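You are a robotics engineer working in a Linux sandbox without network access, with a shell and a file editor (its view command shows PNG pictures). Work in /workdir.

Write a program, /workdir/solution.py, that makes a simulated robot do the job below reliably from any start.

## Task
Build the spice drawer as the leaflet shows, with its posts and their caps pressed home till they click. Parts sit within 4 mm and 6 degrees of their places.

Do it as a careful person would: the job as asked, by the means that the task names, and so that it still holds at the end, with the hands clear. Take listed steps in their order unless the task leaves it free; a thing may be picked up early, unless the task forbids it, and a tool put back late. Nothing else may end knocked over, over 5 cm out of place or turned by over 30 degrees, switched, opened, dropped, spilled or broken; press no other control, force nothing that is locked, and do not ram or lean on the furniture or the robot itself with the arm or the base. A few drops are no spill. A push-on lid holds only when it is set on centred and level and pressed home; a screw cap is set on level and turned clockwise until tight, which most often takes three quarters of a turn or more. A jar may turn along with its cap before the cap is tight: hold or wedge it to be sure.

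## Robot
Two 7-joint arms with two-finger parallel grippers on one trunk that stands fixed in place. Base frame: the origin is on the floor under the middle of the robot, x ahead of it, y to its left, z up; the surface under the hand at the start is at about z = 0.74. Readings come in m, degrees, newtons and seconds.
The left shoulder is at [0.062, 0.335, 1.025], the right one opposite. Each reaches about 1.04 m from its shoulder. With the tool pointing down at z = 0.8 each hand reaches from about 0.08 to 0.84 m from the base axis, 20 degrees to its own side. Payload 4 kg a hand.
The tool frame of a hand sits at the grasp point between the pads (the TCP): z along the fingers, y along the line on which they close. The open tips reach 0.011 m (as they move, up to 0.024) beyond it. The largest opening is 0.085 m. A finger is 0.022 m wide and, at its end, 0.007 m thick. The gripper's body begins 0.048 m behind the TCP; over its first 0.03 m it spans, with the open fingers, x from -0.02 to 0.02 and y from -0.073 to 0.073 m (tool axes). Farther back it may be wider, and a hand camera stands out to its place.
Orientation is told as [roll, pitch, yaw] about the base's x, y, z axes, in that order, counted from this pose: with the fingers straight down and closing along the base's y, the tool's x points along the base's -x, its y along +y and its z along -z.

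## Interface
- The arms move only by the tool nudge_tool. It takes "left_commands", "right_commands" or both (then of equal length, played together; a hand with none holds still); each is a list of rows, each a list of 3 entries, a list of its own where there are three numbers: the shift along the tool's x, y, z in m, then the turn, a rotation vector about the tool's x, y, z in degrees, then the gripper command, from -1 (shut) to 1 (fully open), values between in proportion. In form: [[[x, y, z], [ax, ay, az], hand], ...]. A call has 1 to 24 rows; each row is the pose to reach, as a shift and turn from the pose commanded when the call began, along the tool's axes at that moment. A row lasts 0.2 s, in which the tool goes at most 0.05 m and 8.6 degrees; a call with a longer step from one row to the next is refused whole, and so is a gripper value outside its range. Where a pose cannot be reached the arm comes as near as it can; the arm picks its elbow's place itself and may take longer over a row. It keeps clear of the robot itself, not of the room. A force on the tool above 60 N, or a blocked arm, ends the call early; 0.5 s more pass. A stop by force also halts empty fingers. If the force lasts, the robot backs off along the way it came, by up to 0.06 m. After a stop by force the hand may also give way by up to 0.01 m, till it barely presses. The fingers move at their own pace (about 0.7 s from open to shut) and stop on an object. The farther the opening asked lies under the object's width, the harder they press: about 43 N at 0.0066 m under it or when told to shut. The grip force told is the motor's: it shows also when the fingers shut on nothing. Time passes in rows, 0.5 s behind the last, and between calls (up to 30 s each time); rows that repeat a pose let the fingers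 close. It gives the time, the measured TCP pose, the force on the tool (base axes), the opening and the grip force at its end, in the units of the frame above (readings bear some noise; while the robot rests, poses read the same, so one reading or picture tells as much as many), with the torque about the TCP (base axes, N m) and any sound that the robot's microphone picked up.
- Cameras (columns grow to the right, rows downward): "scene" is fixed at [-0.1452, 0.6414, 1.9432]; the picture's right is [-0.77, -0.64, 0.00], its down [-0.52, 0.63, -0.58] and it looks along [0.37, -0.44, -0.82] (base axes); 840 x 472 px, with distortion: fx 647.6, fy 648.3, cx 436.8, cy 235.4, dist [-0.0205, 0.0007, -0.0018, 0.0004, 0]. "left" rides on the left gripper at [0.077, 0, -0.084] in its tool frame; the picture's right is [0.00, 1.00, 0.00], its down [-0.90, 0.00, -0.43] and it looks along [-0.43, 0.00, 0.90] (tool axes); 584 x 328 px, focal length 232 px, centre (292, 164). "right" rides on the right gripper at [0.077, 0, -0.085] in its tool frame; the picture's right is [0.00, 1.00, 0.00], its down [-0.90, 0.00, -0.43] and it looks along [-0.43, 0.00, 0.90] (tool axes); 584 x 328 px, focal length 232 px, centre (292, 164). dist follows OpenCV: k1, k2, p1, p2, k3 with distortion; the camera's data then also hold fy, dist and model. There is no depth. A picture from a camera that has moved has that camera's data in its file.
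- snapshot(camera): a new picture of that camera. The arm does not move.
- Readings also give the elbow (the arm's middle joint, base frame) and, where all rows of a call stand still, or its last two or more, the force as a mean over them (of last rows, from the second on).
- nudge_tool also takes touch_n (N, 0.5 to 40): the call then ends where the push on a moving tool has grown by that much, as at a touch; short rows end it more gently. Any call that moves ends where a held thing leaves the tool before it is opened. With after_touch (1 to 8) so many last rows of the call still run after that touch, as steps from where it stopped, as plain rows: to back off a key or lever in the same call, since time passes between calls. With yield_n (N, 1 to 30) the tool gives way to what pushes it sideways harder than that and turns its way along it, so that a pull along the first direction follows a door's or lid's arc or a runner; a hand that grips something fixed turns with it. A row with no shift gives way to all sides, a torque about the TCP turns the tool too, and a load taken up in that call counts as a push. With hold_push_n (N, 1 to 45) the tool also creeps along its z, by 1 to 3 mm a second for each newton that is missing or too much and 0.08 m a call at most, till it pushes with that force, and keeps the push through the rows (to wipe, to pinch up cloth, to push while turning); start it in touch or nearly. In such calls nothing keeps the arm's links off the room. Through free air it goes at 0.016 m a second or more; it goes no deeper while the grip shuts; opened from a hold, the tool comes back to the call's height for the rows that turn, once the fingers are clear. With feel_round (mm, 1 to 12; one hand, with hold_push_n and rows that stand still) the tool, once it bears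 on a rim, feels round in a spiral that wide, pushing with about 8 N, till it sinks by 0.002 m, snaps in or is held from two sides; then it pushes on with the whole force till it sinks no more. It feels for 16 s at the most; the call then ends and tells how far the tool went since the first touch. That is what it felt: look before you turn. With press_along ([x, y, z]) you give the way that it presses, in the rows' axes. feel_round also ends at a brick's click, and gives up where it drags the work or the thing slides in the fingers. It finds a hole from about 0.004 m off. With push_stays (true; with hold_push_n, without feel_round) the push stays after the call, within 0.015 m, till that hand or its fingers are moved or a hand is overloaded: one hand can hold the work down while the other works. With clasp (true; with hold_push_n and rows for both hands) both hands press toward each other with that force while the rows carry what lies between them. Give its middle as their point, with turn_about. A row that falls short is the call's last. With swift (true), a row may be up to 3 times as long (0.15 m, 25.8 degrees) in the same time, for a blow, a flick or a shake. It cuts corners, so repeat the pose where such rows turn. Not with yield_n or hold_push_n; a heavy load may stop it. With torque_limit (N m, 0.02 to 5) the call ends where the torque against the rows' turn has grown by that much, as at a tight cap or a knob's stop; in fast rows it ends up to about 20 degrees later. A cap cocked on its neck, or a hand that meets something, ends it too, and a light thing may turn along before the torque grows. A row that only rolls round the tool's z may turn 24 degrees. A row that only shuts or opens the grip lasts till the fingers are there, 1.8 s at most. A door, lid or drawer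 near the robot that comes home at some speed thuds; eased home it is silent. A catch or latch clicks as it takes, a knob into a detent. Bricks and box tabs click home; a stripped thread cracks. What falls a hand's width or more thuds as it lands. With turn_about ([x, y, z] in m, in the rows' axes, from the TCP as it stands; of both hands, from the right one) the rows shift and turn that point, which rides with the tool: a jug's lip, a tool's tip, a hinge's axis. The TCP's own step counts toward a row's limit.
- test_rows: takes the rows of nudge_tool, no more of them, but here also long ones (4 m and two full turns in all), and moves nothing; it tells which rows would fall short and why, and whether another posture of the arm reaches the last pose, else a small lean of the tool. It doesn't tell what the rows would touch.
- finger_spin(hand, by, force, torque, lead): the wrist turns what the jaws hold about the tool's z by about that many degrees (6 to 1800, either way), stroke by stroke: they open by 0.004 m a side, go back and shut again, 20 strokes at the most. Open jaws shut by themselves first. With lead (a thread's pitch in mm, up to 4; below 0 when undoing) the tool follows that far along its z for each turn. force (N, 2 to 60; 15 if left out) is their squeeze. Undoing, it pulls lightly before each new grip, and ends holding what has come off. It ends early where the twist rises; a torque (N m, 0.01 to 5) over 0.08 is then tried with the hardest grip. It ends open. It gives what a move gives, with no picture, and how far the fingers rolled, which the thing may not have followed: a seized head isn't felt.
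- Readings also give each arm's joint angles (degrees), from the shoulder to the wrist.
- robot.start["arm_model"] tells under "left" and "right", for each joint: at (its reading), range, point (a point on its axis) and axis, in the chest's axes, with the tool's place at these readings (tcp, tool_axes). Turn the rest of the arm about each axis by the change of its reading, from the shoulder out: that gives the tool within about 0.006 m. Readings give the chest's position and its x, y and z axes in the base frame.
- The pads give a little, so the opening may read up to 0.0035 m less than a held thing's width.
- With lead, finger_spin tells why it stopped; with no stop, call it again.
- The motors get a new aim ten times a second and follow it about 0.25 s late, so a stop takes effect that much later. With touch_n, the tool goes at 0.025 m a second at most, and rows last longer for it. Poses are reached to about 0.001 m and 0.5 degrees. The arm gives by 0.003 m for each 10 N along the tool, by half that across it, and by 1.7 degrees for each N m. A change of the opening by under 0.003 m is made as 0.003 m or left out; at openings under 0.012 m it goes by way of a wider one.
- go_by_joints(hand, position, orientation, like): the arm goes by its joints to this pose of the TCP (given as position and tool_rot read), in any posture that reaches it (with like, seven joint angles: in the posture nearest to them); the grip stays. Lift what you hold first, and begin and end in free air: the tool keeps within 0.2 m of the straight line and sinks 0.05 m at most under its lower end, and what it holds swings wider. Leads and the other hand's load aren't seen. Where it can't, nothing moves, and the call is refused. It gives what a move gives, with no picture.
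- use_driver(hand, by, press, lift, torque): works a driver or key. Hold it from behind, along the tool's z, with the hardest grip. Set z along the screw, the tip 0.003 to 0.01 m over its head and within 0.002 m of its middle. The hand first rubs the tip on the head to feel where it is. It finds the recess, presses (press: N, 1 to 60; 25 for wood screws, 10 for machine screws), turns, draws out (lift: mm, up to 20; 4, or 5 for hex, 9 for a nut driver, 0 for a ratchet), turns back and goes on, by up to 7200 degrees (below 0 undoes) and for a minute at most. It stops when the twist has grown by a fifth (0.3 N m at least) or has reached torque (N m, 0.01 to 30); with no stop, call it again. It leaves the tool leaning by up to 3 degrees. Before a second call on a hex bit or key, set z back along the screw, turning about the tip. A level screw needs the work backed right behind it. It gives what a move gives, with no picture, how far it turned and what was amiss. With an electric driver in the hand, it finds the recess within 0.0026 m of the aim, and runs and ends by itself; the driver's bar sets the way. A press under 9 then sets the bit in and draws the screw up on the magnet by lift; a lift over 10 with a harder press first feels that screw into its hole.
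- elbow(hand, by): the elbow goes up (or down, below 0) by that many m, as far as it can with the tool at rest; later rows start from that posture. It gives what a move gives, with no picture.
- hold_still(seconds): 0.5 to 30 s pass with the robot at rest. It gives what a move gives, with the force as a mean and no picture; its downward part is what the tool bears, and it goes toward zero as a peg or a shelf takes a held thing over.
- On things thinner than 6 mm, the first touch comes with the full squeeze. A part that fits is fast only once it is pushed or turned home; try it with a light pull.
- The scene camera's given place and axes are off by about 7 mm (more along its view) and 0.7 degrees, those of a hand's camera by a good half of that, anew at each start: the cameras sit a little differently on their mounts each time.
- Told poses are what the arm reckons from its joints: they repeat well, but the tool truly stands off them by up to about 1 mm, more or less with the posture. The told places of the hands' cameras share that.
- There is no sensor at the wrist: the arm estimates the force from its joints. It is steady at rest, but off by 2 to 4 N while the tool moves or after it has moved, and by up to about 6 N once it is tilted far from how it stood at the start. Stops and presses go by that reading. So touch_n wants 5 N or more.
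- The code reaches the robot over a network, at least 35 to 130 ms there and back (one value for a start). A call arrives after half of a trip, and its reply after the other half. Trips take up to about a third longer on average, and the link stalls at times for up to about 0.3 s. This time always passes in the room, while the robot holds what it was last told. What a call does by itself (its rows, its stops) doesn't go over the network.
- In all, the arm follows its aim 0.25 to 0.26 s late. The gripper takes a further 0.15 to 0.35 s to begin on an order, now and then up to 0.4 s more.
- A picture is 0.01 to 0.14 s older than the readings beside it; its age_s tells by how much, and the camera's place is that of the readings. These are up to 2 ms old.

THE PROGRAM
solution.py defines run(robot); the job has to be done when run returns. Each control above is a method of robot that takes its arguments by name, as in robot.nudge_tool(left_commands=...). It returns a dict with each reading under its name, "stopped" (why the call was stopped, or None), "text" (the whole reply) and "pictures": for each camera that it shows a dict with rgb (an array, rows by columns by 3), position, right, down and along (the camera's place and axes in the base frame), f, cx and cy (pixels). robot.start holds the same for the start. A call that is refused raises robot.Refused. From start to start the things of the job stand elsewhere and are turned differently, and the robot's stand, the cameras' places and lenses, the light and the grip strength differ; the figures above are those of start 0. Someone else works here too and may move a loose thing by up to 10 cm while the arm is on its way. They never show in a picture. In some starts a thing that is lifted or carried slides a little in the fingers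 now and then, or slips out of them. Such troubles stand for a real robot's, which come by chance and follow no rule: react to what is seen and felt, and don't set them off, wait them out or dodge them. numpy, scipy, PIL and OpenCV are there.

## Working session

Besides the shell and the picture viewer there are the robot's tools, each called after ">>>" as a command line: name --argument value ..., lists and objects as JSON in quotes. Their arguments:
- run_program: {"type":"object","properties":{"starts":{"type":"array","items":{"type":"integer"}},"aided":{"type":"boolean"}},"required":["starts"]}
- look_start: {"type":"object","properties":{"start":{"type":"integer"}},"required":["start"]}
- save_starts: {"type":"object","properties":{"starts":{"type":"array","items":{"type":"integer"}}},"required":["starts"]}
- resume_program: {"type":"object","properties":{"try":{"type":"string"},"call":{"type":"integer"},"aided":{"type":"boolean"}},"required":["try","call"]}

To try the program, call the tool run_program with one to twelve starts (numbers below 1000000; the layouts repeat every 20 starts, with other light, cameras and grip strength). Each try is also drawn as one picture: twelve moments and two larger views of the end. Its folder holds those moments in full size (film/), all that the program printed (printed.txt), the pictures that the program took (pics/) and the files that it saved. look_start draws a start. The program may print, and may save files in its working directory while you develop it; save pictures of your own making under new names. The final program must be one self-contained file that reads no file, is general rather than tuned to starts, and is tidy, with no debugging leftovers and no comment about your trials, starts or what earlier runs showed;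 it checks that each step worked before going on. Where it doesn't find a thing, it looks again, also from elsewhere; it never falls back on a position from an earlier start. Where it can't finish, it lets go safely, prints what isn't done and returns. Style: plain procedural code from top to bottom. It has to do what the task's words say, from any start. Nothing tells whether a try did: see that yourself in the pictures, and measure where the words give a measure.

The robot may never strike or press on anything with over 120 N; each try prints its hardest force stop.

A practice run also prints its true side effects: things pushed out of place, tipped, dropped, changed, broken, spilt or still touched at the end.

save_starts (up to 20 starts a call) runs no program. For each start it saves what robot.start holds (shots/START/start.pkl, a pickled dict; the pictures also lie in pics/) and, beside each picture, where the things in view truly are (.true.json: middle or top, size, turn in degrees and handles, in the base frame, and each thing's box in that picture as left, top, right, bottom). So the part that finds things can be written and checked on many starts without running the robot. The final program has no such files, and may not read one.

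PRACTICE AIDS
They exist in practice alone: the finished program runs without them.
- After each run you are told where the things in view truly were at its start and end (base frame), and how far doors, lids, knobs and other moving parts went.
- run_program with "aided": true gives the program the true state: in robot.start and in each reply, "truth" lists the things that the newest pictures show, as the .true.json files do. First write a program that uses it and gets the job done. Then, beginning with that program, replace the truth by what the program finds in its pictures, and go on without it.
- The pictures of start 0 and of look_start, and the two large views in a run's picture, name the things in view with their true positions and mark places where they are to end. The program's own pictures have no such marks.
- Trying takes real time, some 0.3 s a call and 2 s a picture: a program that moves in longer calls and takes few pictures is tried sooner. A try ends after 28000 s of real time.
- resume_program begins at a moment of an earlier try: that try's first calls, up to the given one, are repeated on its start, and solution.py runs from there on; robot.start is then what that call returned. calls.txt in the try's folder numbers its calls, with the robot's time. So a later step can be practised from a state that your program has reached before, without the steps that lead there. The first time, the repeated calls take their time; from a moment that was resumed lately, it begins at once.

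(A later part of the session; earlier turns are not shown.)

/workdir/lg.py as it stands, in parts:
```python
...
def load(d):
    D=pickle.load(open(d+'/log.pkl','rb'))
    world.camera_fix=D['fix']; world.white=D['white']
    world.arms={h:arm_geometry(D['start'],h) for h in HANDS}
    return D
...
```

```bash
cd /workdir; cat dbg.py build.py mkres.py summ.py lg.py
```

```text
import pickle, traceback, sys, base64, zlib
LOG=[];PICS=[];TRUTH=[]
def note(tag,part):
    LOG.append(dict(tag=tag,kind=part.kind,place=part.place.copy(),time=world.reading['time'],n=len(PICS),truth=TRUTH[-1] if TRUTH else None))
def take_view(h):
    r=world.robot.snapshot(camera=h); pic=r['pictures'][h]
    if r.get('truth'): TRUTH.append(r['truth'])
    PICS.append(dict(hand=h,tag='',pic={**pic,'rgb':cv2.imencode('.png',np.uint8(pic['rgb']))[1]},read={k:v for k,v in world.reading.items() if k!='pictures'},truth=r.get('truth'),
       parts=[(p.kind,p.place.copy(),p.built) for p in world.parts],held=world.held and (world.held[0].kind,world.held[1].hand,world.held[1].grasp.tool.copy())))
    return make_view(h,pic)
class Proxy:
    def __init__(s,robot,n=0): s.r=robot; s.start=robot.start; s.Refused=robot.Refused; s.n=n; s.f=open('replies.txt','w')
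    def __getattr__(s,name):
        def call(**k):
            try: r=getattr(s.r,name)(**k)
            except s.Refused as e:
                s.n+=1; print(s.n,name,'REFUSED',str(e)[:200],file=s.f); raise
            s.n+=1
            if name!='snapshot':
                h=k.get('hand') or ('left' if 'left_commands' in k else 'right')
                heard=[l for l in r['text'].split('\n') if 'heard' in l]
                print(s.n,r['time'],name[:5],h,r[h+'_position'],r[h+'_force'],r[h+'_moment'],r[h+'_gripper_width'],r[h+'_finger_force'],r['stopped'] or '',*heard,file=s.f)
                if r['stopped'] and 'touch_n' not in k or any('snap' not in l for l in heard) or 'left the tool' in (r['stopped'] or ''): print('   !!',s.n,r['time'],r['stopped'],heard)
            return r
        return call
def checkpoint():
    d={k:v for k,v in vars(world).items() if k not in('robot','reading')}
    d['last_view']={h:SimpleNamespace(**{**vars(v),'rgb':np.zeros(v.rgb.shape,np.uint8),'edges':None}) for h,v in world.last_view.items()}
    open('ck_%04d.pkl'%world.robot.n,'wb').write(zlib.compress(pickle.dumps(d))); print('CK',world.robot.n,world.reading['time'])
RESUME=None
def run(robot):
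    np.set_printoptions(suppress=True,precision=2,linewidth=200)
    out=sys.stdout; sys.stdout=open('debug.txt','w'); msg='DONE'
    try:
        if RESUME:
            vars(world).update(pickle.loads(zlib.decompress(base64.b64decode(RESUME[1]))))
            world.robot=Proxy(robot,RESUME[0]); world.reading=robot.start
            for p in world.parts: p.shape=SHAPES[p.kind]
            if 'left_position' not in world.reading or True: take_reply(world.robot.hold_still(seconds=0.5))
            resumed()
        else:
            start_up(Proxy(robot)); job()
    except Exception as e:
        traceback.print_exc(file=sys.stdout); msg='FAILED '+repr(e)
    sys.stdout.close(); sys.stdout=out; world.robot.f.close()
    print(msg,sum(p.built for p in world.parts))
    pickle.dump(dict(log=PICS,notes=LOG,fix=world.camera_fix,white=world.white,start={k:v for k,v in robot.start.items() if k!='pictures'}),open('log.pkl','wb'))
def resumed(): assemble()
import sys,glob
s=''.join(open(f).read() for f in sorted(glob.glob('src/[a-y]_*.py')))
open('core.py','w').write(s)
for t in sys.argv[1:]: s+='\n\n'+open(t).read()
open('solution.py','w').write(s)
# usage: mkres.py checkpoint.pkl [extra.py]
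import sys,base64,subprocess,re
subprocess.run(['python3','build.py','dbg.py'])
n=int(re.findall(r'\d+',sys.argv[1])[-1])
s=open('solution.py').read()+'\nRESUME=(%d,%r)\n'%(n,base64.b64encode(open(sys.argv[1],'rb').read()))
if len(sys.argv)>2: s+=open(sys.argv[2]).read()
open('solution.py','w').write(s)
import sys,re
for d in sys.argv[1:]:
    print('==',d); cur=None
    def flush():
        if cur: print(cur['head'],'| tries',cur['line'],'looks',cur['hold']//2,'minshare %.2f'%cur['ms'],'maxfix %.1f/%.1f'%(cur['mx'],cur['mp']),cur['press'],cur['placed'],*cur['x'])
    for l in open(d+'/debug.txt'):
        w=l.split()
        if 'BUILD' in l:
            flush(); m=re.match(r'\s*([\d.]+) BUILD ([a-z ]+) (left|right) ([\d.]+)',l)
            cur=dict(head='%4.0f %-13s %s %s'%(float(m[1]),m[2],m[3][0],m[4]),line=0,hold=0,ms=1,mx=0,mp=0,press='',placed='',x=[])
        elif 'TROUBLE' in l or '!!' in l or 'park' in l or 'Error' in l or 'site' in l or 'NOTE' in l:
            (cur['x'].append('\n      '+l.strip()[:170]) if cur else print(l.strip()[:170]))
        elif not cur or len(w)<2: continue
        elif w[1]=='line': cur['line']+=1
        elif w[1]=='hold':
            cur['hold']+=1; n=[float(x) for x in re.findall(r'-?\d+\.?\d*',l)]
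            cur['ms']=min(cur['ms'],n[1]); cur['mx']=max(cur['mx'],abs(n[3]),abs(n[5])); cur['mp']=max(cur['mp'],abs(n[7]))
        elif w[1]=='press':
            n=[float(x) for x in re.findall(r'-?\d+\.?\d*',l)]; cur['press']='F%.0f'%n[6]
        elif w[1]=='placed':
            n=[float(x) for x in re.findall(r'-?\d+\.?\d*',l)]; cur['placed']='placed %.2f [%.1f %.1f %.1f]'%(n[1],*n[3:6])
    flush()
import pickle,glob,time,sys
from core import *
from off import draw,tile,tpose,layout_truth
np.set_printoptions(precision=2,suppress=True,linewidth=170)
def load(d):
    D=pickle.load(open(d+'/log.pkl','rb'))
    world.camera_fix=D['fix']; world.white=D['white']
    world.arms={h:arm_geometry(D['start'],h) for h in HANDS}
    return D
def view_of(D,i):
    e=D['log'][i]; world.reading=e['read']
    pic={**e['pic'],'rgb':cv2.imdecode(e['pic']['rgb'],1)}
    v=make_view(e['hand'],pic); v.e=e
    world.parts=[]
    for k,p,b in e['parts']:
        q=new_part(k,p); q.built=b; world.parts.append(q)
    return v
def overlay(v,s=3,held=True):
    b=[(p.shape,p.place) for p in world.parts if p.built]
    h=v.e['held']; hb=[]
    if h and h[1]==v.hand: hb=[(SHAPES[h[0]],v.tool@inverse(h[2]))]
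    im=draw(v,b,s,[(p,sh.boxes) for sh,p in hb])
    if hb: im=draw(v,hb,s,(),(0,0,255),im)
    return im
def at(D,t):
    return int(np.argmin([abs(e['read']['time']-t) for e in D['log']]))
def pair(D,t):
    ii=[i for i,e in enumerate(D['log']) if abs(e['read']['time']-t)<0.06]
    return pair_at(D,ii[0])
def pair_at(D,i):
    side=view_of(D,i+1); own=view_of(D,i)
    k,h,g=own.e['held']; place=own.tool@inverse(g)
    part=min(loose(k),key=lambda p:np.linalg.norm(p.place[:3,3]-place[:3,3])); part.place=place
    plan=SimpleNamespace(hand=h,grasp=SimpleNamespace(tool=g.copy()))
    near=flat_pose(*place[:3,3],yaw_of(place))
    refit_drawer(own,near); side.told=inverse(fit_drawer(side,near,[3*MM,3*MM,MM,.1,.1,1]))@side.told
    return part,plan,own,side
```

```bash
cd /workdir; for s in 63 64 65; do python3 summ.py runs/014_start$s | cut -c1-200; done; ls runs/014_start63
```

```text
== runs/014_start63
157.2 site [0. 0. 0.] -90.009
 157 post          l 0.062 | tries 1 looks 2 minshare 0.71 maxfix 0.7/0.1 F19 placed 0.70 [-0.3 -0.4 0.2]
 254 post          r 0.063 | tries 1 looks 2 minshare 0.64 maxfix 0.6/0.1 F28 placed 0.69 [-0.1 0.2 0.2]
 324 post          r 0.063 | tries 1 looks 2 minshare 0.65 maxfix 0.6/0.1 F17 placed 0.63 [-0.1 -0.4 -0.4]
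 376 post          l 0.064 | tries 1 looks 2 minshare 0.65 maxfix 0.8/0.4 F16 placed 0.69 [-0.0 0.2 0.0]
 470 front         l 0.495 | tries 1 looks 4 minshare 0.74 maxfix 0.5/0.1  placed 0.71 [-0.3 0.6 -0.1]
 529 back          l 0.513 | tries 1 looks 4 minshare 0.71 maxfix 0.5/0.1  placed 0.73 [-0.2 -0.1 0.4]
 585 side          l 0.441 | tries 1 looks 4 minshare 0.81 maxfix 0.6/0.1  placed 0.93 [0.8 -0.5 -0.1]
 642 side          l 0.286 | tries 1 looks 4 minshare 0.81 maxfix 0.6/0.2  placed 0.91 [0.9 -0.2 -0.0]
 689 short divider r 0.068 | tries 1 looks 5 minshare 0.72 maxfix 0.9/1.1  placed 0.86 [-1.6 -0.1 -0.5]
 760 short divider r 0.442 | tries 1 looks 5 minshare 0.69 maxfix 0.9/0.0  placed 0.81 [-2.0 0.7 -0.4]
 808 short divider r 0.042 | tries 1 looks 5 minshare 0.78 maxfix 0.6/0.1  placed 0.85 [1.4 0.4 0.1]
 854 long divider  l 0.576 | tries 1 looks 6 minshare 0.80 maxfix 0.6/0.1  placed 0.80 [-0.1 -0.7 0.2]
 928 long rail     l 0.187 | tries 0 looks 0 minshare 1.00 maxfix 0.0/0.0   
      945.5 NOTE gone 0.773 0.033 
      945.5 TROUBLE the long rail is not where it was 
      965.9 NOTE gone 0.003 0.0 
      965.9 NOTE found long rail [0.53 0.61 0.75] [0. 1. 0.] 45.758
 966 long rail     l 0.359 | tries 1 looks 4 minshare 0.70 maxfix 0.6/0.1  placed 0.73 [-0.8 0.2 0.0] 
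      1027.0 TROUBLE the long rail cannot be reached 
      1048.3 TROUBLE the long rail cannot be reached 
      1064.2 TROUBLE the long rail cannot be reached
== runs/014_start64
156.1 site [0. 0. 0.] -89.989
156.1 park short rail left 6.881 [ 0.41 -0.  ] [0.69 0.43] 135.0
 230 post          r 0.063 | tries 1 looks 2 minshare 0.71 maxfix 0.7/0.2 F15 placed 0.67 [0.1 -0.0 -0.3]
 311 post          r 0.063 | tries 1 looks 2 minshare 0.72 maxfix 0.9/0.3 F14 placed 0.69 [-0.7 0.1 -0.1]
 378 post          r 0.064 | tries 1 looks 2 minshare 0.73 maxfix 0.9/0.2 F26 placed 0.75 [0.4 -0.3 0.1]
 432 post          r 0.066 | tries 1 looks 2 minshare 0.66 maxfix 0.8/0.2 F14 placed 0.67 [-0.3 0.3 -0.1]
 499 front         l 0.494 | tries 1 looks 4 minshare 0.77 maxfix 0.7/0.1  placed 0.73 [0.7 0.6 0.3]
 570 back          l 0.495 | tries 1 looks 4 minshare 0.80 maxfix 0.5/0.1  placed 0.83 [-0.1 -0.5 0.1]
 622 side          r 0.041 | tries 1 looks 4 minshare 0.74 maxfix 0.4/0.2  placed 0.92 [0.6 0.2 0.5]
 687 side          r 1.204 | tries 1 looks 4 minshare 0.68 maxfix 0.5/0.2  placed 0.96 [0.7 0.7 0.1]
 730 short divider r 0.442 | tries 1 looks 5 minshare 0.69 maxfix 5.7/0.1  placed 0.81 [-0.4 0.4 0.2]
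 783 short divider r 0.042 | tries 1 looks 5 minshare 0.64 maxfix 0.6/0.2  placed 0.83 [1.0 -0.2 0.5]
 829 short divider r 0.044 | tries 1 looks 5 minshare 0.71 maxfix 0.9/0.2  placed 0.82 [0.7 0.7 0.5]
 878 long divider  l 0.576 | tries 0 looks 0 minshare 1.00 maxfix 0.0/0.0   
      !! 578 914.5 stopped (left hand): the held thing left the tool; the commanded pose is now the measured one ['heard: thud'] 
      914.5 TROUBLE stopped (left hand): the held thing left the tool; the commanded pose is now the measured one 
      929.9 NOTE gone 0.126 0.031 
      929.9 TROUBLE no long divider is in sight 
      951.0 TROUBLE no long divider is in sight
== runs/014_start65
155.3 site [-0.04  0.    0.  ] -178.068
 155 post          r 0.63 | tries 1 looks 2 minshare 0.71 maxfix 0.6/0.4 F25 placed 0.73 [-0.0 0.3 0.6]
 255 post          r 1.615 | tries 1 looks 2 minshare 0.81 maxfix 2.0/1.4 F3  
      !! 164 309.8 stopped in row 1 (right hand): the held thing left the tool; the commanded pose is now the measured one ['heard: snap, thud, thud, thud, thud'] 
      314.7 TROUBLE the drawer is not where it was 
      353.6 NOTE gone 0.007 0.045
 354 post          l 1.318 | tries 0 looks 0 minshare 1.00 maxfix 0.0/0.0   
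      !! 203 380.8 stopped in row 5 (left hand): the held thing left the tool; the commanded pose is now the measured one [] 
      380.8 TROUBLE the fingers do not hold the part 
      412.4 NOTE gone 0.062 0.084 
      412.4 NOTE found post [ 0.46 -0.29  0.75] [-1.  0. -0.] -177.205
 412 post          r 1.647 | tries 0 looks 0 minshare 1.00 maxfix 0.0/0.0   
      461.7 TROUBLE the drawer is not where it was 
      raise RuntimeError("still holding") 
      RuntimeError: still holding
calls.txt
ck_0088.pkl
ck_0132.pkl
ck_0179.pkl
ck_0219.pkl
ck_0262.pkl
ck_0302.pkl
ck_0342.pkl
ck_0382.pkl
ck_0418.pkl
ck_0461.pkl
ck_0500.pkl
ck_0538.pkl
ck_0586.pkl
ck_0608.pkl
ck_0645.pkl
ck_0660.pkl
ck_0672.pkl
debug.txt
film
film.png
log.pkl
pics
printed.txt
replies.txt
solution.py
```

```bash
cd /workdir; for s in 66 67 68 69 70 71 72 73 74; do python3 summ.py runs/014_start$s | grep -v "tries 1 looks . minshare 0.[6-9]" | cut -c1-200; done
```

```text
== runs/014_start66
152.9 site [-0.04  0.    0.  ] -103.057
      522.9 park back left 0.494 [0.62 0.33] [0.44 0.38] 90.0
      990.4 park long rail left 0.491 [0.63 0.44] [0.44 0.38] 90.0
1341 cap           r 0.547 | tries 4 looks 5 minshare 0.58 maxfix 0.8/0.1 F11 placed 0.78 [-0.1 -1.1 0.0]
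1476 cap           l 0.558 | tries 6 looks 7 minshare 0.73 maxfix 1.1/0.1 F22 placed 0.94 [-0.5 -0.3 0.2]
== runs/014_start67
170.1 site [0. 0. 0.] -89.901
170.1 park short rail right 0.356 [ 0.4  -0.17] [0.34 0.1 ] 90.0
1343 cap           r 0.526 | tries 2 looks 3 minshare 0.83 maxfix 0.4/0.1 F21 placed 0.94 [0.5 0.2 0.4]
== runs/014_start68
165.5 site [0. 0. 0.] -90.065
1352 cap           r 0.557 | tries 2 looks 3 minshare 0.73 maxfix 2.0/0.1 F22 placed 0.85 [-0.5 0.1 0.5]
1414 cap           l 0.529 | tries 1 looks 2 minshare 0.55 maxfix 0.5/0.0 F16 placed 0.84 [0.5 -0.2 0.4]
== runs/014_start69
152.5 site [0. 0. 0.] -90.086
152.5 park short rail right 0.931 [0.5  0.09] [0.43 0.16] 90.0
200.1 NOTE gone 0.703 0.051
clear_site(list(COUNTS)[1:])
File "solution.py", line 1428, in clear_site
park(part, [world.site @ place for place in dict(STEPS)[part.kind]])
File "solution.py", line 1362, in park
== runs/014_start70
155.8 site [0. 0. 0.] -89.997
 647 short divider r 0.442 | tries 1 looks 5 minshare 0.59 maxfix 0.8/0.5  placed 0.81 [-1.9 0.5 0.5]
1087 cap           r 0.481 | tries 1 looks 2 minshare 0.54 maxfix 1.2/0.1 F14 placed 0.74 [0.4 0.2 -0.2]
1146 cap           r 0.506 | tries 1 looks 2 minshare 0.58 maxfix 1.0/0.1 F20 placed 0.81 [0.3 0.0 -0.4]
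1258 cap           l 0.805 | tries 3 looks 4 minshare 0.49 maxfix 0.9/0.1 F28 placed 0.75 [0.1 0.6 0.1]
== runs/014_start71
150.9 site [0. 0. 0.] -81.781
 322 post          r 0.084 | tries 1 looks 2 minshare 0.57 maxfix 0.4/0.3 F22 placed 0.62 [0.3 0.2 0.0]
 387 post          r 0.086 | tries 1 looks 2 minshare 0.57 maxfix 0.3/0.1 F23 placed 0.61 [0.1 -0.2 0.0]
 446 front         l 0.472 | tries 0 looks 0 minshare 1.00 maxfix 0.0/0.0   
      !! 277 481.0 stopped in row 5 (left hand): the held thing left the tool; the commanded pose is now the measured one [] 
      481.0 TROUBLE the fingers do not hold the part
 547 back          l 2.288 | tries 3 looks 11 minshare 0.53 maxfix 2.8/1.2  placed 0.57 [-4.3 0.2 -0.0]
 762 short divider r 0.464 | tries 3 looks 11 minshare 0.70 maxfix 0.7/0.3  placed 0.82 [-1.4 1.7 0.2]
 836 short divider r 0.464 | tries 2 looks 7 minshare 0.70 maxfix 1.2/1.9  placed 0.83 [0.1 1.3 0.0]
 950 long divider  l 0.847 | tries 6 looks 19 minshare 0.66 maxfix 1.3/3.1  placed 0.89 [0.2 0.0 0.2]
1065 long rail     l 1.226 | tries 0 looks 0 minshare 1.00 maxfix 0.0/0.0   
      1104.8 TROUBLE the drawer is not where it was 
      raise RuntimeError("still holding") 
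      RuntimeError: still holding
== runs/014_start72
159.1 site [0. 0. 0.] -90.018
== runs/014_start73
158.2 site [0. 0. 0.] -93.238
1167 cap           l 0.479 | tries 1 looks 2 minshare 0.56 maxfix 0.4/0.2 F23 placed 0.87 [-0.4 -0.5 0.1]
== runs/014_start74
156.5 site [0. 0. 0.] -163.977
 677 short divider r 0.659 | tries 0 looks 0 minshare 1.00 maxfix 0.0/0.0   
      !! 428 700.2 stopped in row 5 (right hand): the held thing left the tool; the commanded pose is now the measured one [] 
      700.2 TROUBLE the fingers do not hold the part
 844 short divider r 0.25 | tries 2 looks 9 minshare 0.74 maxfix 1.5/2.2  placed 0.82 [-0.1 0.5 -0.2]
 923 long divider  l 0.37 | tries 0 looks 0 minshare 1.00 maxfix 0.0/0.0   
      !! 596 961.9 stopped in row 5 (left hand): the held thing left the tool; the commanded pose is now the measured one [] 
      961.9 TROUBLE the fingers do not hold the part 
      979.3 NOTE gone 0.465 0.243 
      979.3 TROUBLE no long divider is in sight 
      1000.6 NOTE found long divider [0.51 0.33 0.74] [ 0. -0.  1.] -0.131
1063 long rail     l 0.137 | tries 0 looks 0 minshare 1.00 maxfix 0.0/0.0   
      !! 679 1087.7 stopped (left hand): the held thing left the tool; the commanded pose is now the measured one ['heard: thud'] 
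      1087.7 TROUBLE stopped (left hand): the held thing left the tool; the commanded pose is now the measured one
1103 long rail     l 0.137 | tries 0 looks 0 minshare 1.00 maxfix 0.0/0.0   
      1107.7 NOTE gone 0.0 0.0 
      1107.7 TROUBLE the long rail is not where it was 
      1121.4 NOTE gone 0.067 0.0 
      1121.4 NOTE found long rail [0.61 0.25 0.74] [-0. -0.  1.] 2.327
1174 long rail     l 0.766 | tries 0 looks 0 minshare 1.00 maxfix 0.0/0.0   
      1183.9 NOTE gone 0.409 0.145 
      1183.9 TROUBLE the long rail is not where it was 
      1198.4 NOTE gone 0.377 0.527 
      1198.4 NOTE found long rail [0.61 0.26 0.74] [-0.  0.  1.] 7.302
1198 long rail     l 0.752 | tries 0 looks 0 minshare 1.00 maxfix 0.0/0.0   
      1207.5 NOTE gone 0.25 0.283 
      1207.5 TROUBLE the long rail is not where it was 
      1221.0 NOTE gone 0.526 0.258 
      1221.0 NOTE found long rail [0.6  0.26 0.74] [-0. -0.  1.] 4.568
1221 long rail     l 0.76 | tries 0 looks 0 minshare 1.00 maxfix 0.0/0.0   
      1237.3 NOTE gone 0.458 0.186 
      1237.3 TROUBLE the long rail is not where it was 
      1252.4 NOTE gone 0.316 0.679 
      1252.4 NOTE found long rail [0.77 0.04 0.75] [-0.  1.  0.] 87.231
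```

View /workdir/runs/014_start65/film.png

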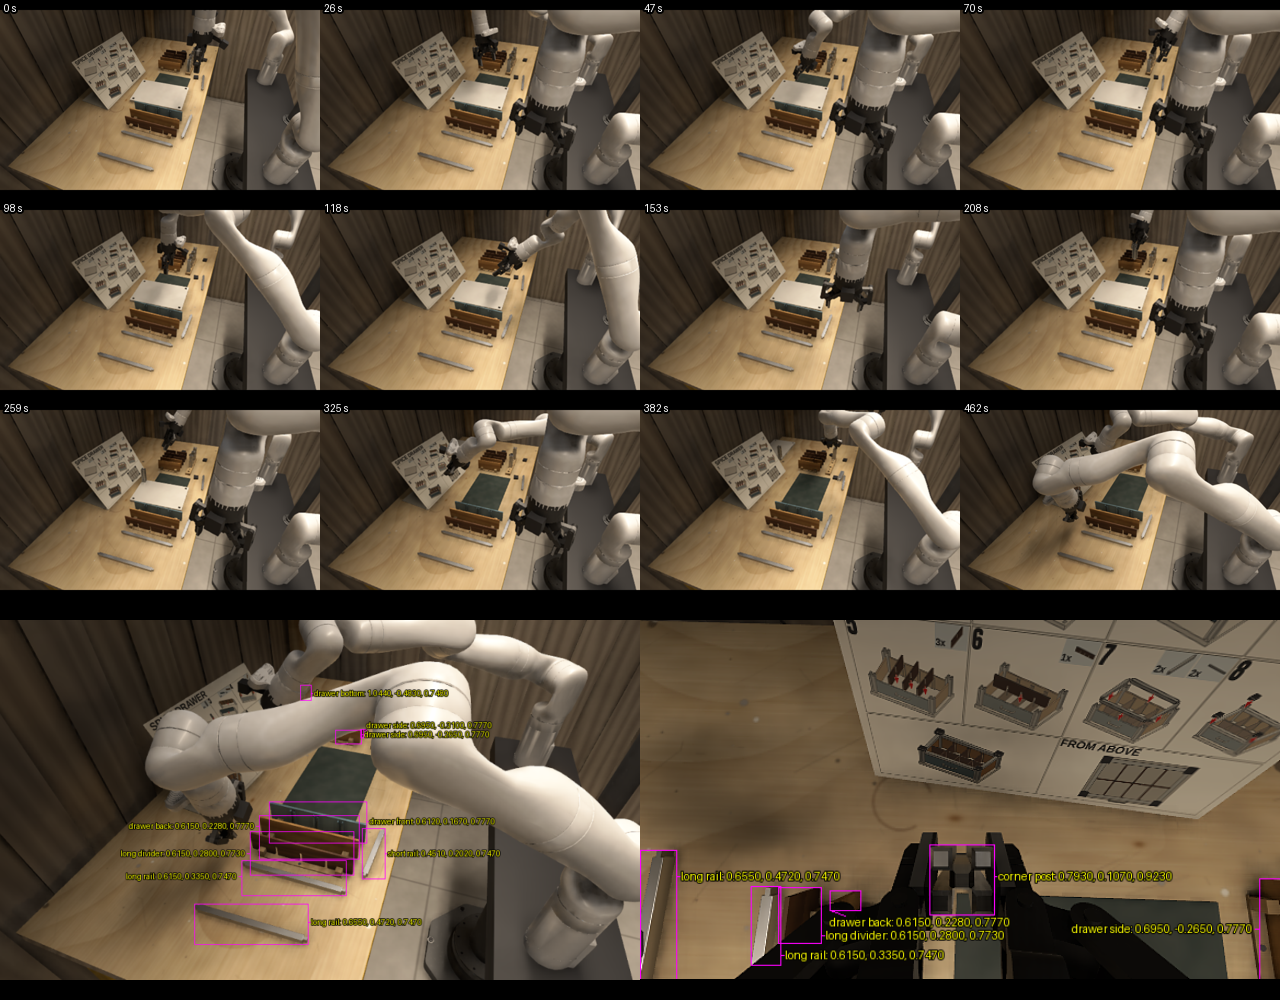

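```bash
cd /workdir; sed -n '/BUILD/,$p' runs/014_start65/debug.txt | sed -n 20,75p | cut -c1-170; awk '$1>=130 && $1<=172' runs/014_start65/replies.txt | cut -c1-220
```

```text
 234.1   press [ 0.1 -0.1 -4.2] [-1.7 -0.6  6.8] False
 234.9   press [ 0.2  0.  -4.2] [-2.6 -0.8  9. ] False
 235.7   press [ 0.5  0.1 -4.9] [-2.2 -1.7 10.8] False
 236.5   press [ 0.8 -0.3 -6.1] [-1.9 -1.5 10.6] False
 237.3   press [ 0.7 -0.2 -6.4] [-1.5 -2.2 13. ] False
 238.1   press [ 1.  -0.1 -6.5] [-2.2 -2.5 15.4] False
 238.8   press [ 1.  -0.2 -6.6] [-1.2 -2.  17.1] False
 239.6   press [ 0.9  0.  -6.8] [-1.2 -2.4 20.1] False
 240.4   press [ 1.3  0.  -6.9] [-1.3 -2.5 22.5] False
 241.2   press [ 1.2 -0.1 -7.1] [-0.1 -2.1 23.2] False
 241.9   press [ 2.4 -0.7 -8.2] [ 1.9 -2.6 25.1] True
 246.1   drawer right 0.938 80 [-0.58 -0.49  0.  ] [ 0.    0.   -0.15]
 246.1   drawer left 0.952 124 [ 2.14  0.73 -0.12] [-0.02 -0.03  0.12]
 246.1   placed post 0.733 415 [-0.04  0.34  0.55] [-0.    0.   -0.43] [ 4.89 -0.14 -2.04]
CK 136 255.2
 255.2 BUILD post right 1.615 [ 0.56 -0.39] to [0.79 0.11] heading 89.944 tilt 35.0 [-3.33 -0.   81.91] 0.04 0.04
 266.0   confirm post 0.779 104 [ 0.42  0.74 -0.  ]
 267.7   confirm post 0.711 246 [-0.66  0.01  0.  ]
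 271.9   confirm post 0.757 391 [-0.06 -0.01  0.  ]
 278.1   gripped 24.1 [-0.19  0.2  -0.12] [ 0.34  0.   -0.06] [-0.6 -0.4  0. ]
 291.6   watch 1.962 [0.73 0.34 0.9 ]
 300.7   drawer right 0.809 330 [ 0.11 -0.21  0.  ] [0. 0. 0.]
 300.7   drawer left 0.865 222 [ 1.3  1.2 -0.1] [-0.03 -0.02  0.05]
 300.7   hold 0.885 96 [-1.96  0.01  1.15] [-0.01 -0.95 -0.03]
 300.7   hold 0.806 247 [ 1.61  0.41 -0.67] [-0.13  1.42 -0.03]
 305.9   drawer right 0.796 167 [ 0.62 -0.06 -0.  ] [ 0.    0.   -0.07]
 305.9   drawer left 0.719 199 [0.97 1.25 0.04] [-0.03 -0.04  0.14]
 305.9   hold 0.852 155 [ 0.22  0.03 -0.19] [ 0.05 -0.14 -0.03]
 305.9   hold 0.849 311 [-0.14  0.01 -0.06] [-0.06 -0.21 -0.05]
 307.1   line
 308.6   sunk -1.72 [ 1.3  1.  -1.9] [-0.05 -0.01  0.22]
   !! 164 309.8 stopped in row 1 (right hand): the held thing left the tool; the commanded pose is now the measured one ['heard: snap, thud, thud, thud, thud']
 309.8   press [  2.5   2.7 -66.9] [ 2.3 -1.   3. ] True
 314.7   drawer right 0.083 108 [ 0.76 -0.01  0.  ] [-0.   0.   0.3]
 314.7 TROUBLE the drawer is not where it was
 353.6   confirm post 0.007 993 [-0.28  0.2  -0.  ]
 353.6 NOTE gone 0.007 0.045
 353.6 post 0.667 0.222 899 [0.88 0.09 0.75] 168.799
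 353.6 post 0.637 0.314 226 [ 1.   -0.07  0.75] 151.52
 353.6 post 0.618 0.314 507 [ 0.93 -0.09  0.75] -28.619
 353.6 post 0.601 0.19 310 [ 0.94 -0.08  0.76] 159.419
 353.6 post 0.589 0.334 791 [ 0.86 -0.14  0.75] 6.476
 353.6 post 0.581 0.239 331 [ 0.92 -0.1   0.76] 139.527
 353.6 post 0.579 0.234 930 [0.89 0.09 0.76] -49.287
 353.6 post 0.572 0.234 530 [ 1.03 -0.02  0.76] 93.782
 353.6 post 0.567 0.159 321 [ 0.89 -0.16  0.76] 17.647
 353.6 post 0.561 0.173 318 [ 0.96 -0.05  0.76] 157.289
 353.6 post 0.559 0.327 257 [ 0.99 -0.12  0.75] 133.625
 353.6 post 0.554 0.208 643 [ 0.86 -0.09  0.75] 164.643
 353.6 post 0.549 0.216 873 [0.89 0.21 0.75] 31.721
 353.6 post 0.547 0.202 674 [0.94 0.03 0.76] 33.519
 353.6 post 0.539 0.286 514 [ 0.92 -0.09  0.76] -35.583
 353.6 post 0.536 0.144 846 [0.86 0.09 0.75] -143.118
 353.6 post 0.534 0.253 198 [ 1.05 -0.03  0.75] 32.932
 353.6 post 0.531 0.203 463 [ 0.91 -0.06  0.76] 105.392
 353.6 post 0.52 0.112 338 [0.99 0.02 0.76] 108.765
130 243.9 nudge right [0.7968, -0.0654, 0.837] [0.5, 0.2, 0.3] [-0.09, -0.01, 0.09] 0.0399 0.0 
131 246.1 nudge right [0.7969, -0.0652, 0.9632] [0.1, -0.5, -0.6] [-0.05, -0.1, -0.02] 0.0399 0.1 
134 249.0 go_by left [0.6021, 0.2823, 0.9622] [-0.7, 1.5, -1.2] [-0.21, -0.41, -0.11] 0.0851 0.0 
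135 251.7 go_by left [0.4663, 0.3914, 1.0207] [-0.3, -0.5, -0.5] [0.1, -0.31, -0.01] 0.0851 0.1 
136 255.2 go_by left [0.3305, 0.5003, 1.0802] [0.5, -0.3, 0.7] [0.08, -0.24, 0.1] 0.0851 0.1 
137 256.1 nudge right [0.7971, -0.0652, 0.9634] [0.0, -1.0, 0.4] [0.05, -0.06, 0.15] 0.0399 0.0 
138 259.1 go_by right [0.6897, -0.1753, 0.9707] [1.1, -0.3, -0.6] [0.24, 0.12, 0.08] 0.0399 0.0 
139 263.2 go_by right [0.5818, -0.2836, 0.9766] [-0.4, -1.8, 0.0] [0.3, -0.14, 0.08] 0.0399 0.0 
140 266.0 go_by right [0.4752, -0.3929, 0.9838] [-1.2, 0.0, -0.8] [0.2, 0.05, -0.04] 0.0403 0.1 
142 267.7 go_by right [0.5552, -0.3927, 0.9638] [-2.1, -1.4, 0.0] [0.21, -0.24, -0.09] 0.0399 0.0 
144 271.9 nudge right [0.555, -0.3922, 0.8825] [-0.9, -0.1, 0.4] [0.11, -0.01, 0.03] 0.0399 0.1 
146 272.9 nudge right [0.5552, -0.3923, 0.883] [-0.9, -0.1, 0.4] [0.12, -0.01, 0.02] 0.0399 0.0 
147 275.5 nudge right [0.5543, -0.3919, 0.8458] [-1.2, 0.0, -0.6] [0.15, -0.09, 0.2] 0.0399 0.0 
148 276.7 nudge right [0.5552, -0.3924, 0.838] [-0.5, -0.7, -0.2] [0.38, -0.1, -0.08] 0.0399 0.0 
149 278.1 nudge right [0.5551, -0.3924, 0.8379] [-0.6, -0.4, 0.0] [0.35, -0.09, -0.07] 0.0241 46.4 
150 280.1 nudge right [0.5547, -0.3914, 0.9643] [-1.6, -0.7, -2.2] [0.33, -0.31, -0.2] 0.0241 46.7 
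151 282.8 go_by right [0.6323, -0.2257, 0.9641] [-1.3, -0.3, -0.4] [0.08, -0.18, 0.0] 0.0241 47.2 
152 288.1 go_by right [0.7113, -0.06, 0.9637] [1.0, -0.4, -1.8] [0.01, 0.02, 0.15] 0.0241 47.1 
153 291.6 go_by right [0.7894, 0.1064, 0.9632] [-0.1, -0.4, -0.8] [0.0, -0.21, 0.19] 0.0241 46.6 
154 295.7 go_by left [0.4649, 0.4484, 1.0209] [-0.4, 1.3, 1.3] [-0.15, -0.18, 0.15] 0.0851 0.1 
155 298.3 go_by left [0.5981, 0.3968, 0.961] [-0.3, 0.2, 2.6] [0.06, -0.33, -0.11] 0.0851 0.1 
156 300.7 go_by left [0.7318, 0.3452, 0.9023] [0.0, 0.0, 1.6] [0.05, -0.19, 0.2] 0.0851 0.1 
159 305.9 nudge right [0.7896, 0.1051, 0.8616] [-0.6, -0.3, 0.7] [0.0, 0.02, 0.17] 0.0241 46.3 
162 307.1 nudge right [0.7897, 0.1057, 0.8559] [0.6, -0.7, -1.2] [0.23, -0.01, 0.22] 0.0241 47.0 
163 308.6 nudge right [0.7893, 0.106, 0.8444] [1.3, 1.0, -1.9] [-0.05, -0.01, 0.22] 0.0241 46.7 
164 309.8 nudge right [0.7918, 0.1087, 0.7775] [2.3, -1.0, 3.0] [0.01, 0.12, 0.11] 0.0 35.6 stopped in row 1 (right hand): the held thing left the tool; the commanded pose is now the measured one heard: snap, thud, thud,
165 310.6 nudge right [0.7874, 0.1057, 0.7653] [0.7, -1.1, 0.4] [-0.05, -0.11, 0.01] 0.0 35.2 
166 312.0 nudge right [0.7929, 0.0998, 0.7688] [1.8, -8.3, 3.2] [0.22, 0.08, 0.13] 0.0395 0.1 
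167 314.7 nudge right [0.7884, 0.1097, 0.9488] [1.6, -0.5, 0.2] [0.12, -0.04, 0.11] 0.0399 0.0 
169 315.6 nudge right [0.7887, 0.1095, 0.9495] [1.3, 0.1, -0.1] [0.05, -0.03, -0.01] 0.0399 0.0 
170 316.4 nudge right [0.7883, 0.1092, 0.9578] [0.7, 0.1, 0.1] [0.15, -0.06, 0.04] 0.0399 0.1 
171 318.8 go_by left [0.5977, 0.397, 0.9616] [0.1, 0.0, 0.7] [0.11, -0.28, -0.07] 0.0851 0.1 
172 321.3 go_by left [0.4639, 0.4493, 1.0205] [0.7, -0.2, 0.9] [0.07, -0.15, -0.02] 0.0851 0.1 
```

```bash
cd /workdir; sed -n 158,168p runs/014_start65/calls.txt | cut -c1-400; cat runs/014_start65/printed.txt | cut -c1-300 | head -40; sed -n '/BUILD/,$p' runs/014_start65/debug.txt | sed -n 1,22p | cut -c1-170; ls runs/014_start65
```

```text
158 300.9 s snapshot
159 305.9 s nudge_tool
160 306.0 s snapshot
161 306.1 s snapshot
162 307.1 s nudge_tool
163 308.6 s nudge_tool
164 309.8 s nudge_tool
165 310.6 s nudge_tool
166 312.0 s nudge_tool
167 314.7 s nudge_tool
168 314.8 s snapshot
FAILED RuntimeError('still holding') 2
 155.3 BUILD post right 0.63 [ 0.56 -0.27] to [ 0.8  -0.07] heading 88.91 tilt 25.0 [-2.8  -0.   82.33] 0.04 0.04
 191.1   confirm post 0.665 248 [-0.28 -0.04  0.  ]
 192.7   confirm post 0.685 403 [-0.21  0.2   0.  ]
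 196.9   confirm post 0.683 605 [-0.07  0.06  0.  ]
 203.0   gripped 24.1 [-0.72  0.19  0.04] [0.01 0.1  0.2 ] [-0.6 -0.8  0.7]
 213.8   watch 1.951 [0.74 0.17 0.9 ]
 223.1   drawer right 0.925 93 [-1.61  0.38 -0.  ] [-0.    0.    0.07]
 223.1   drawer left 0.972 141 [ 1.87  0.21 -0.03] [-0.03 -0.05 -0.07]
 223.1   hold 0.872 86 [-0.29  0.    0.58] [-0.01 -0.06 -0.02]
 223.1   hold 0.706 330 [0.59 0.31 0.03] [-0.03  0.43  0.02]
 228.4   drawer right 0.907 75 [ 0.39  0.1  -0.  ] [-0.  0. -0.]
 228.4   drawer left 0.951 142 [ 1.51  0.16 -0.04] [-0.03 -0.05 -0.06]
 228.4   hold 0.781 169 [ 0.01 -0.02  0.12] [-0.01 -0.25 -0.03]
 228.4   hold 0.716 391 [ 0.11 -0.08 -0.06] [-0.07 -0.01 -0.02]
 229.6   line
 231.0   sunk 0.068 [0.9 1.8 0.1] [-0.28  0.19 -0.06]
 231.8   press [-0.3 -0.1 -3.1] [ 1.3  1.  -0.3] False
 232.6   press [ 0.  -0.1 -4.2] [0.3 0.4 1. ] False
 233.3   press [ 0.  -0.1 -4.2] [-0.4  0.   3.6] False
 234.1   press [ 0.1 -0.1 -4.2] [-1.7 -0.6  6.8] False
 234.9   press [ 0.2  0.  -4.2] [-2.6 -0.8  9. ] False
 235.7   press [ 0.5  0.1 -4.9] [-2.2 -1.7 10.8] False
calls.txt
ck_0088.pkl
ck_0136.pkl
ck_0188.pkl
ck_0222.pkl
debug.txt
film
film.png
log.pkl
pics
printed.txt
replies.txt
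solution.py
```

```bash
cd /workdir; cat > solution.py <<'EOF'
import numpy as np, cv2
def show(r,tag):
    for t in r.get('truth') or []:
        if 'bottom' in str(t) or 'post' in str(t): print(tag,{k:v for k,v in t.items() if k not in('box','size')})
def run(robot):
    r=robot.start
    print(r['text'][:1500])
    for c in ('left','right','scene'):
        s=robot.snapshot(camera=c); show(s,c)
    from scipy.spatial.transform import Rotation
    R=Rotation.from_euler('xyz',r['right_tool_rot'],degrees=True).as_matrix()@np.diag([-1,1,-1.])
    for i in range(6):
        r=robot.nudge_tool(right_commands=[[list(R.T@[0,0,-0.0008]),[0,0,0],-1]])
        print(r['time'],r['right_position'],r['right_force'],r['stopped'],[l for l in r['text'].split('\n') if 'heard' in l])
        s=robot.snapshot(camera='left'); show(s,'left')
        if r['stopped']: break
EOF
```

```text
(no output)
```

>>> resume_program --try "014_start65" --call 163 --aided true

```text
start 65: the program ran to its end; ended at 311 s after 5 calls; force stops 0; side effects: sd front is still touched; picture: runs/015_start65/film.png
truly, at the start (base frame, m): drawer bottom middle [0.659, 0.016, 0.751], turned 2.0 degrees; drawer front middle [0.615, 0.168, 0.777], turned 0.0 degrees; drawer back middle [0.615, 0.228, 0.777], turned -180.0 degrees; drawer side middle [0.695, -0.265, 0.777], turned 0.0 degrees; long rail middle [0.615, 0.335, 0.747], turned 0.0 degrees; short rail middle [0.451, 0.202, 0.747], turned -94.0 degrees; drawer side middle [0.695, -0.31, 0.777], turned 0.0 degrees; long rail middle [0.655, 0.472, 0.747], turned 1.0 degrees; short rail middle [0.439, -0.182, 0.747], turned -83.0 degrees; short divider middle [0.695, -0.355, 0.773], turned 0.0 degrees; short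 divider middle [0.695, -0.4, 0.773], turned 0.0 degrees; short divider middle [0.695, -0.445, 0.773], turned 0.0 degrees; long divider middle [0.615, 0.28, 0.773], turned 0.0 degrees; corner post middle [0.555, -0.27, 0.796], turned -90.0 degrees; corner post middle [0.555, -0.33, 0.796], turned -90.0 degrees; corner post middle [0.555, -0.39, 0.796], turned -90.0 degrees
truly, at the end (base frame, m): drawer bottom middle [1.043, -0.483, 0.748], turned 90.0 degrees; drawer front middle [0.613, 0.17, 0.778], turned 0.0 degrees; drawer back middle [0.615, 0.228, 0.777], turned -180.0 degrees; drawer side middle [0.695, -0.265, 0.777], turned 0.0 degrees; long rail middle [0.615, 0.335, 0.747], turned 0.0 degrees; short rail middle [0.451, 0.202, 0.747], turned -94.0 degrees; drawer side middle [0.695, -0.31, 0.777], turned 0.0 degrees; long rail middle [0.655, 0.472, 0.747], turned 1.0 degrees; short divider middle [0.695, -0.355, 0.773], turned 0.0 degrees; short divider middle [0.695, -0.4, 0.773], turned 0.0 degrees; short divider middle [0.695, -0.445, 0.773], turned 0.0 degrees; long divider middle [0.615, 0.28, 0.773], turned 0.0 degrees; corner post middle [0.555, -0.33, 0.796], turned -90.0 degrees; corner post middle [0.957, -0.347, 0.796], turned -89.0 degrees; corner post middle [0.555, -0.45, 0.796], turned -90.0 degrees; post cap middle [0.474, -0.475, 0.747], turned -5.0 degrees
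.9]
right_elbow: [0.3921, -0.114, 1.1671]
right joints allow a turn about the tool's z of: [130.0, -230.0]
chest position: [0.0, -0.0, 1.0247]
chest axes: [[1.0, 0.0, 0.0], [0.0, 1.0, 0.0], [0.0, 0.0, 1.0]]
left {'name': 'drawer bottom', 'centre': [0.937, -0.535, 1.069], 'yaw': 123.0, 'tilt': 99, 'foot_top_z': [0.948, 1.191]}
left {'name': 'corner post', 'centre': [0.807, -0.446, 1.127], 'yaw': -57.0, 'tilt': 99, 'foot_top_z': [1.106, 1.149]}
left {'name': 'corner post', 'centre': [0.555, -0.33, 0.796], 'yaw': -90.0, 'tilt': 0, 'foot_top_z': [0.744, 0.848]}
left {'name': 'corner post', 'centre': [0.842, -0.45, 0.959], 'yaw': -57.0, 'tilt': 99, 'foot_top_z': [0.937, 0.981]}
right {'name': 'drawer bottom', 'centre': [0.947, -0.498, 0.87], 'yaw': 106.0, 'tilt': 99, 'foot_top_z': [0.753, 0.986]}
right {'name': 'corner post', 'centre': [0.849, -0.378, 0.933], 'yaw': -74.0, 'tilt': 99, 'foot_top_z': [0.911, 0.954]}
right {'name': 'corner post', 'centre': [0.555, -0.33, 0.796], 'yaw': -90.0, 'tilt': 0, 'foot_top_z': [0.744, 0.848]}
right {'name': 'corner post', 'centre': [0.881, -0.386, 0.764], 'yaw': -74.0, 'tilt': 99, 'foot_top_z': [0.742, 0.786]}
scene {'name': 'drawer bottom', 'centre': [0.99, -0.498, 0.841], 'yaw': 103.0, 'tilt': 74, 'foot_top_z': [0.74, 0.942]}
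scene {'name': 'corner post', 'centre': [0.937, -0.37, 0.936], 'yaw': -77.0, 'tilt': 74, 'foot_top_z': [0.91, 0.962]}
scene {'name': 'corner post', 'centre': [0.555, -0.33, 0.796], 'yaw': -90.0, 'tilt': 0, 'foot_top_z': [0.744, 0.848]}
scene {'name': 'corner post', 'centre': [0.555, -0.45, 0.796], 'yaw': -90.0, 'tilt': 0, 'foot_top_z': [0.744, 0.848]}
scene {'name': 'post cap', 'centre': [0.474, -0.475, 0.747], 'yaw': -5.0, 'tilt': 0, 'foot_top_z': [0.74, 0.754]}
310.5 [0.7872, 0.1063, 0.7659] [0.7, 0.9, -0.2] stopped in row 1 (right hand): the held thing left the tool; the commanded pose is now the measured one ['heard: thud']
left {'name': 'drawer bottom', 'centre': [1.043, -0.483, 0.748], 'yaw': 90.0, 'tilt': 0, 'foot_top_z': [0.74, 0.756]}
left {'name': 'corner post', 'centre': [1.129, -0.347, 0.796], 'yaw': -90.0, 'tilt': 0, 'foot_top_z': [0.744, 0.848]}
left {'name': 'corner post', 'centre': [0.555, -0.33, 0.796], 'yaw': -90.0, 'tilt': 0, 'foot_top_z': [0.744, 0.848]}
left {'name': 'corner post', 'centre': [0.555, -0.45, 0.796], 'yaw': -90.0, 'tilt': 0, 'foot_top_z': [0.744, 0.848]}
left {'name': 'post cap', 'centre': [0.474, -0.475, 0.747], 'yaw': -5.0, 'tilt': 0, 'foot_top_z': [0.74, 0.754]}
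```

```bash
cd /workdir; cat > solution.py <<'EOF'
import numpy as np, cv2
def show(r,tag):
    for t in r.get('truth') or []:
        if ('bottom' in str(t) or 'post' in str(t)) and t['centre'][0]>0.6: print('   ',t['name'][-6:],t['centre'],t['yaw'],t['tilt'],end='')
    print()
def run(robot):
    r=robot.start
    s=robot.snapshot(camera='left'); show(s,'')
    from scipy.spatial.transform import Rotation
    R=Rotation.from_euler('xyz',r['right_tool_rot'],degrees=True).as_matrix()@np.diag([-1,1,-1.])
    for i in range(9):
        r=robot.nudge_tool(right_commands=[[list(R.T@[0,0,-0.002]),[0,0,0],-1]])
        print(r['time'],r['right_position'],r['right_force'],r['stopped'],[l for l in r['text'].split('\n') if 'heard' in l])
        s=robot.snapshot(camera='left'); show(s,'left')
        if r['stopped']: break
EOF
python3 - <<'EOF'
import pickle,glob
for d in ['014_start66','014_start67','014_start68','014_start70','014_start72','014_start73','014_start63','014_start74']:
    D=pickle.load(open('/workdir/runs/'+d+'/log.pkl','rb'))
    out=[]
    for n in D['notes']:
        if n['tag']=='placed' and n['kind']=='post':
            tr=n['truth']; b=[t for t in tr if 'bottom' in t['name']]
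            p=min([t for t in tr if 'post' in t['name']],key=lambda t:abs(t['centre'][0]-n['place'][0,3])+abs(t['centre'][1]-n['place'][1,3]))
            out.append(((p['yaw']-b[0]['yaw'])%360 if b else None))
    print(d,out)
EOF
```

```text
014_start66 [270.0, 180.0, 270.0, 180.0]
014_start67 [0.0, 0.0, 0.0, 0.0]
014_start68 [0.0, 0.0, 0.0, 0.0]
014_start70 [0.0, 0.0, 0.0, 0.0]
014_start72 [0.0, 0.0, 0.0, 0.0]
014_start73 [180.0, 180.0, 180.0, 180.0]
014_start63 [0.0, 0.0, 0.0, 0.0]
014_start74 [270.0, 270.0, 254.0, 270.0]
```

>>> resume_program --try "014_start65" --call 162 --aided true

```text
start 65: the program ran to its end; ended at 317 s after 19 calls; force stops 0; side effects: sd post2 is still touched; picture: runs/016_start65/film.png
truly, at the start (base frame, m): drawer bottom middle [0.659, 0.016, 0.751], turned 2.0 degrees; drawer front middle [0.615, 0.168, 0.777], turned 0.0 degrees; drawer back middle [0.615, 0.228, 0.777], turned -180.0 degrees; drawer side middle [0.695, -0.265, 0.777], turned 0.0 degrees; long rail middle [0.615, 0.335, 0.747], turned 0.0 degrees; short rail middle [0.451, 0.202, 0.747], turned -94.0 degrees; drawer side middle [0.695, -0.31, 0.777], turned 0.0 degrees; long rail middle [0.655, 0.472, 0.747], turned 1.0 degrees; short rail middle [0.439, -0.182, 0.747], turned -83.0 degrees; short divider middle [0.695, -0.355, 0.773], turned 0.0 degrees; short divider middle [0.695, -0.4, 0.773], turned 0.0 degrees; short divider middle [0.695, -0.445, 0.773], turned 0.0 degrees; long divider middle [0.615, 0.28, 0.773], turned 0.0 degrees; corner post middle [0.555, -0.27, 0.796], turned -90.0 degrees; corner post middle [0.555, -0.33, 0.796], turned -90.0 degrees; corner post middle [0.555, -0.39, 0.796], turned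 -90.0 degrees
truly, at the end (base frame, m): drawer bottom middle [0.659, 0.016, 0.751], turned 2.0 degrees; drawer front middle [0.615, 0.168, 0.777], turned 0.0 degrees; drawer back middle [0.615, 0.228, 0.777], turned -180.0 degrees; drawer side middle [0.695, -0.265, 0.777], turned 0.0 degrees; long rail middle [0.615, 0.335, 0.747], turned 0.0 degrees; short rail middle [0.451, 0.202, 0.747], turned -94.0 degrees; drawer side middle [0.695, -0.31, 0.777], turned 0.0 degrees; long rail middle [0.655, 0.472, 0.747], turned 1.0 degrees; short rail middle [0.439, -0.182, 0.747], turned -83.0 degrees; short divider middle [0.695, -0.355, 0.773], turned 0.0 degrees; short divider middle [0.695, -0.4, 0.773], turned 0.0 degrees; short divider middle [0.695, -0.445, 0.773], turned 0.0 degrees; long divider middle [0.615, 0.28, 0.773], turned 0.0 degrees; corner post middle [0.798, -0.065, 0.799], turned -178.0 degrees; corner post middle [0.793, 0.106, 0.8], turned -178.0 degrees; post cap middle [0.493, -0.228, 0.747], turned -169.0 degrees
    bottom [0.659, 0.016, 0.751] 2.0 0    r post [0.798, -0.065, 0.799] -178.0 0    r post [0.793, 0.106, 0.814] -178.0 0
308.1 [0.7897, 0.1057, 0.8528] [1.0, 0.7, -0.9] None []
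    bottom [0.659, 0.016, 0.751] 2.0 0    r post [0.798, -0.065, 0.799] -178.0 0    r post [0.793, 0.106, 0.812] -178.0 0
309.0 [0.7898, 0.1056, 0.8513] [1.8, -0.8, -1.2] None []
    bottom [0.659, 0.016, 0.751] 2.0 0    r post [0.798, -0.065, 0.799] -178.0 0    r post [0.793, 0.106, 0.81] -178.0 0
310.0 [0.7899, 0.1058, 0.851] [1.7, 0.2, -0.5] None []
    bottom [0.659, 0.016, 0.751] 2.0 0    r post [0.798, -0.065, 0.799] -178.0 0    r post [0.793, 0.106, 0.809] -178.0 0
311.6 [0.7897, 0.1061, 0.849] [-1.3, 0.7, -1.3] None []
    bottom [0.659, 0.016, 0.751] 2.0 0    r post [0.798, -0.065, 0.799] -178.0 0    r post [0.793, 0.106, 0.807] -178.0 0
313.2 [0.7893, 0.106, 0.8457] [-0.8, 0.0, 0.4] None []
    bottom [0.659, 0.016, 0.751] 2.0 0    r post [0.798, -0.065, 0.799] -178.0 0    r post [0.793, 0.106, 0.804] -178.0 0
314.1 [0.7897, 0.1059, 0.8442] [-0.6, -0.3, -0.2] None []
    bottom [0.659, 0.016, 0.751] 2.0 0    r post [0.798, -0.065, 0.799] -178.0 0    r post [0.793, 0.106, 0.802] -178.0 0
315.0 [0.7894, 0.1062, 0.8423] [-0.6, -0.5, 0.0] None []
    bottom [0.659, 0.016, 0.751] 2.0 0    r post [0.798, -0.065, 0.799] -178.0 0    r post [0.793, 0.106, 0.801] -178.0 0
315.9 [0.7894, 0.1063, 0.8419] [-1.2, -0.9, 3.5] None []
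    bottom [0.659, 0.016, 0.751] 2.0 0    r post [0.798, -0.065, 0.799] -178.0 0    r post [0.793, 0.106, 0.8] -178.0 0
316.8 [0.7893, 0.1063, 0.8419] [-1.6, -1.2, 5.1] None []
    bottom [0.659, 0.016, 0.751] 2.0 0    r post [0.798, -0.065, 0.799] -178.0 0    r post [0.793, 0.106, 0.8] -178.0 0
```

```bash
cd /workdir; cat > solution.py <<'EOF'
import numpy as np, cv2
from scipy.spatial.transform import Rotation
def run(robot):
    r=robot.start
    R=Rotation.from_euler('xyz',r['right_tool_rot'],degrees=True).as_matrix()@np.diag([-1,1,-1.])
    rng=np.random.default_rng(1)
    def go(d,n,**k):
        r=robot.nudge_tool(right_commands=[[list(R.T@(np.array(d)*(j+1)/n)),[0,0,0],-1] for j in range(n)],**k)
        h=[l for l in r['text'].split('\n') if 'heard' in l]
        if h or r['stopped']: print('EVENT',r['time'],r['right_position'],r['right_force'],r['stopped'],h)
        return r,bool(h)
    for i in range(60):
        o=np.array([*rng.normal(0,0.0003,2),0])*(i>0)
        go(o,1)
        r,e=go([0,0,-0.0102],4)
        print(i,np.round(o*1e3,1)[:2],r['right_position'][2],r['right_force'],end=' | ')
        if e: break
        r,e=go([0,0,0.0102],4)
        if e: break
        go(-o,1)
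EOF
```

```text
(no output)
```

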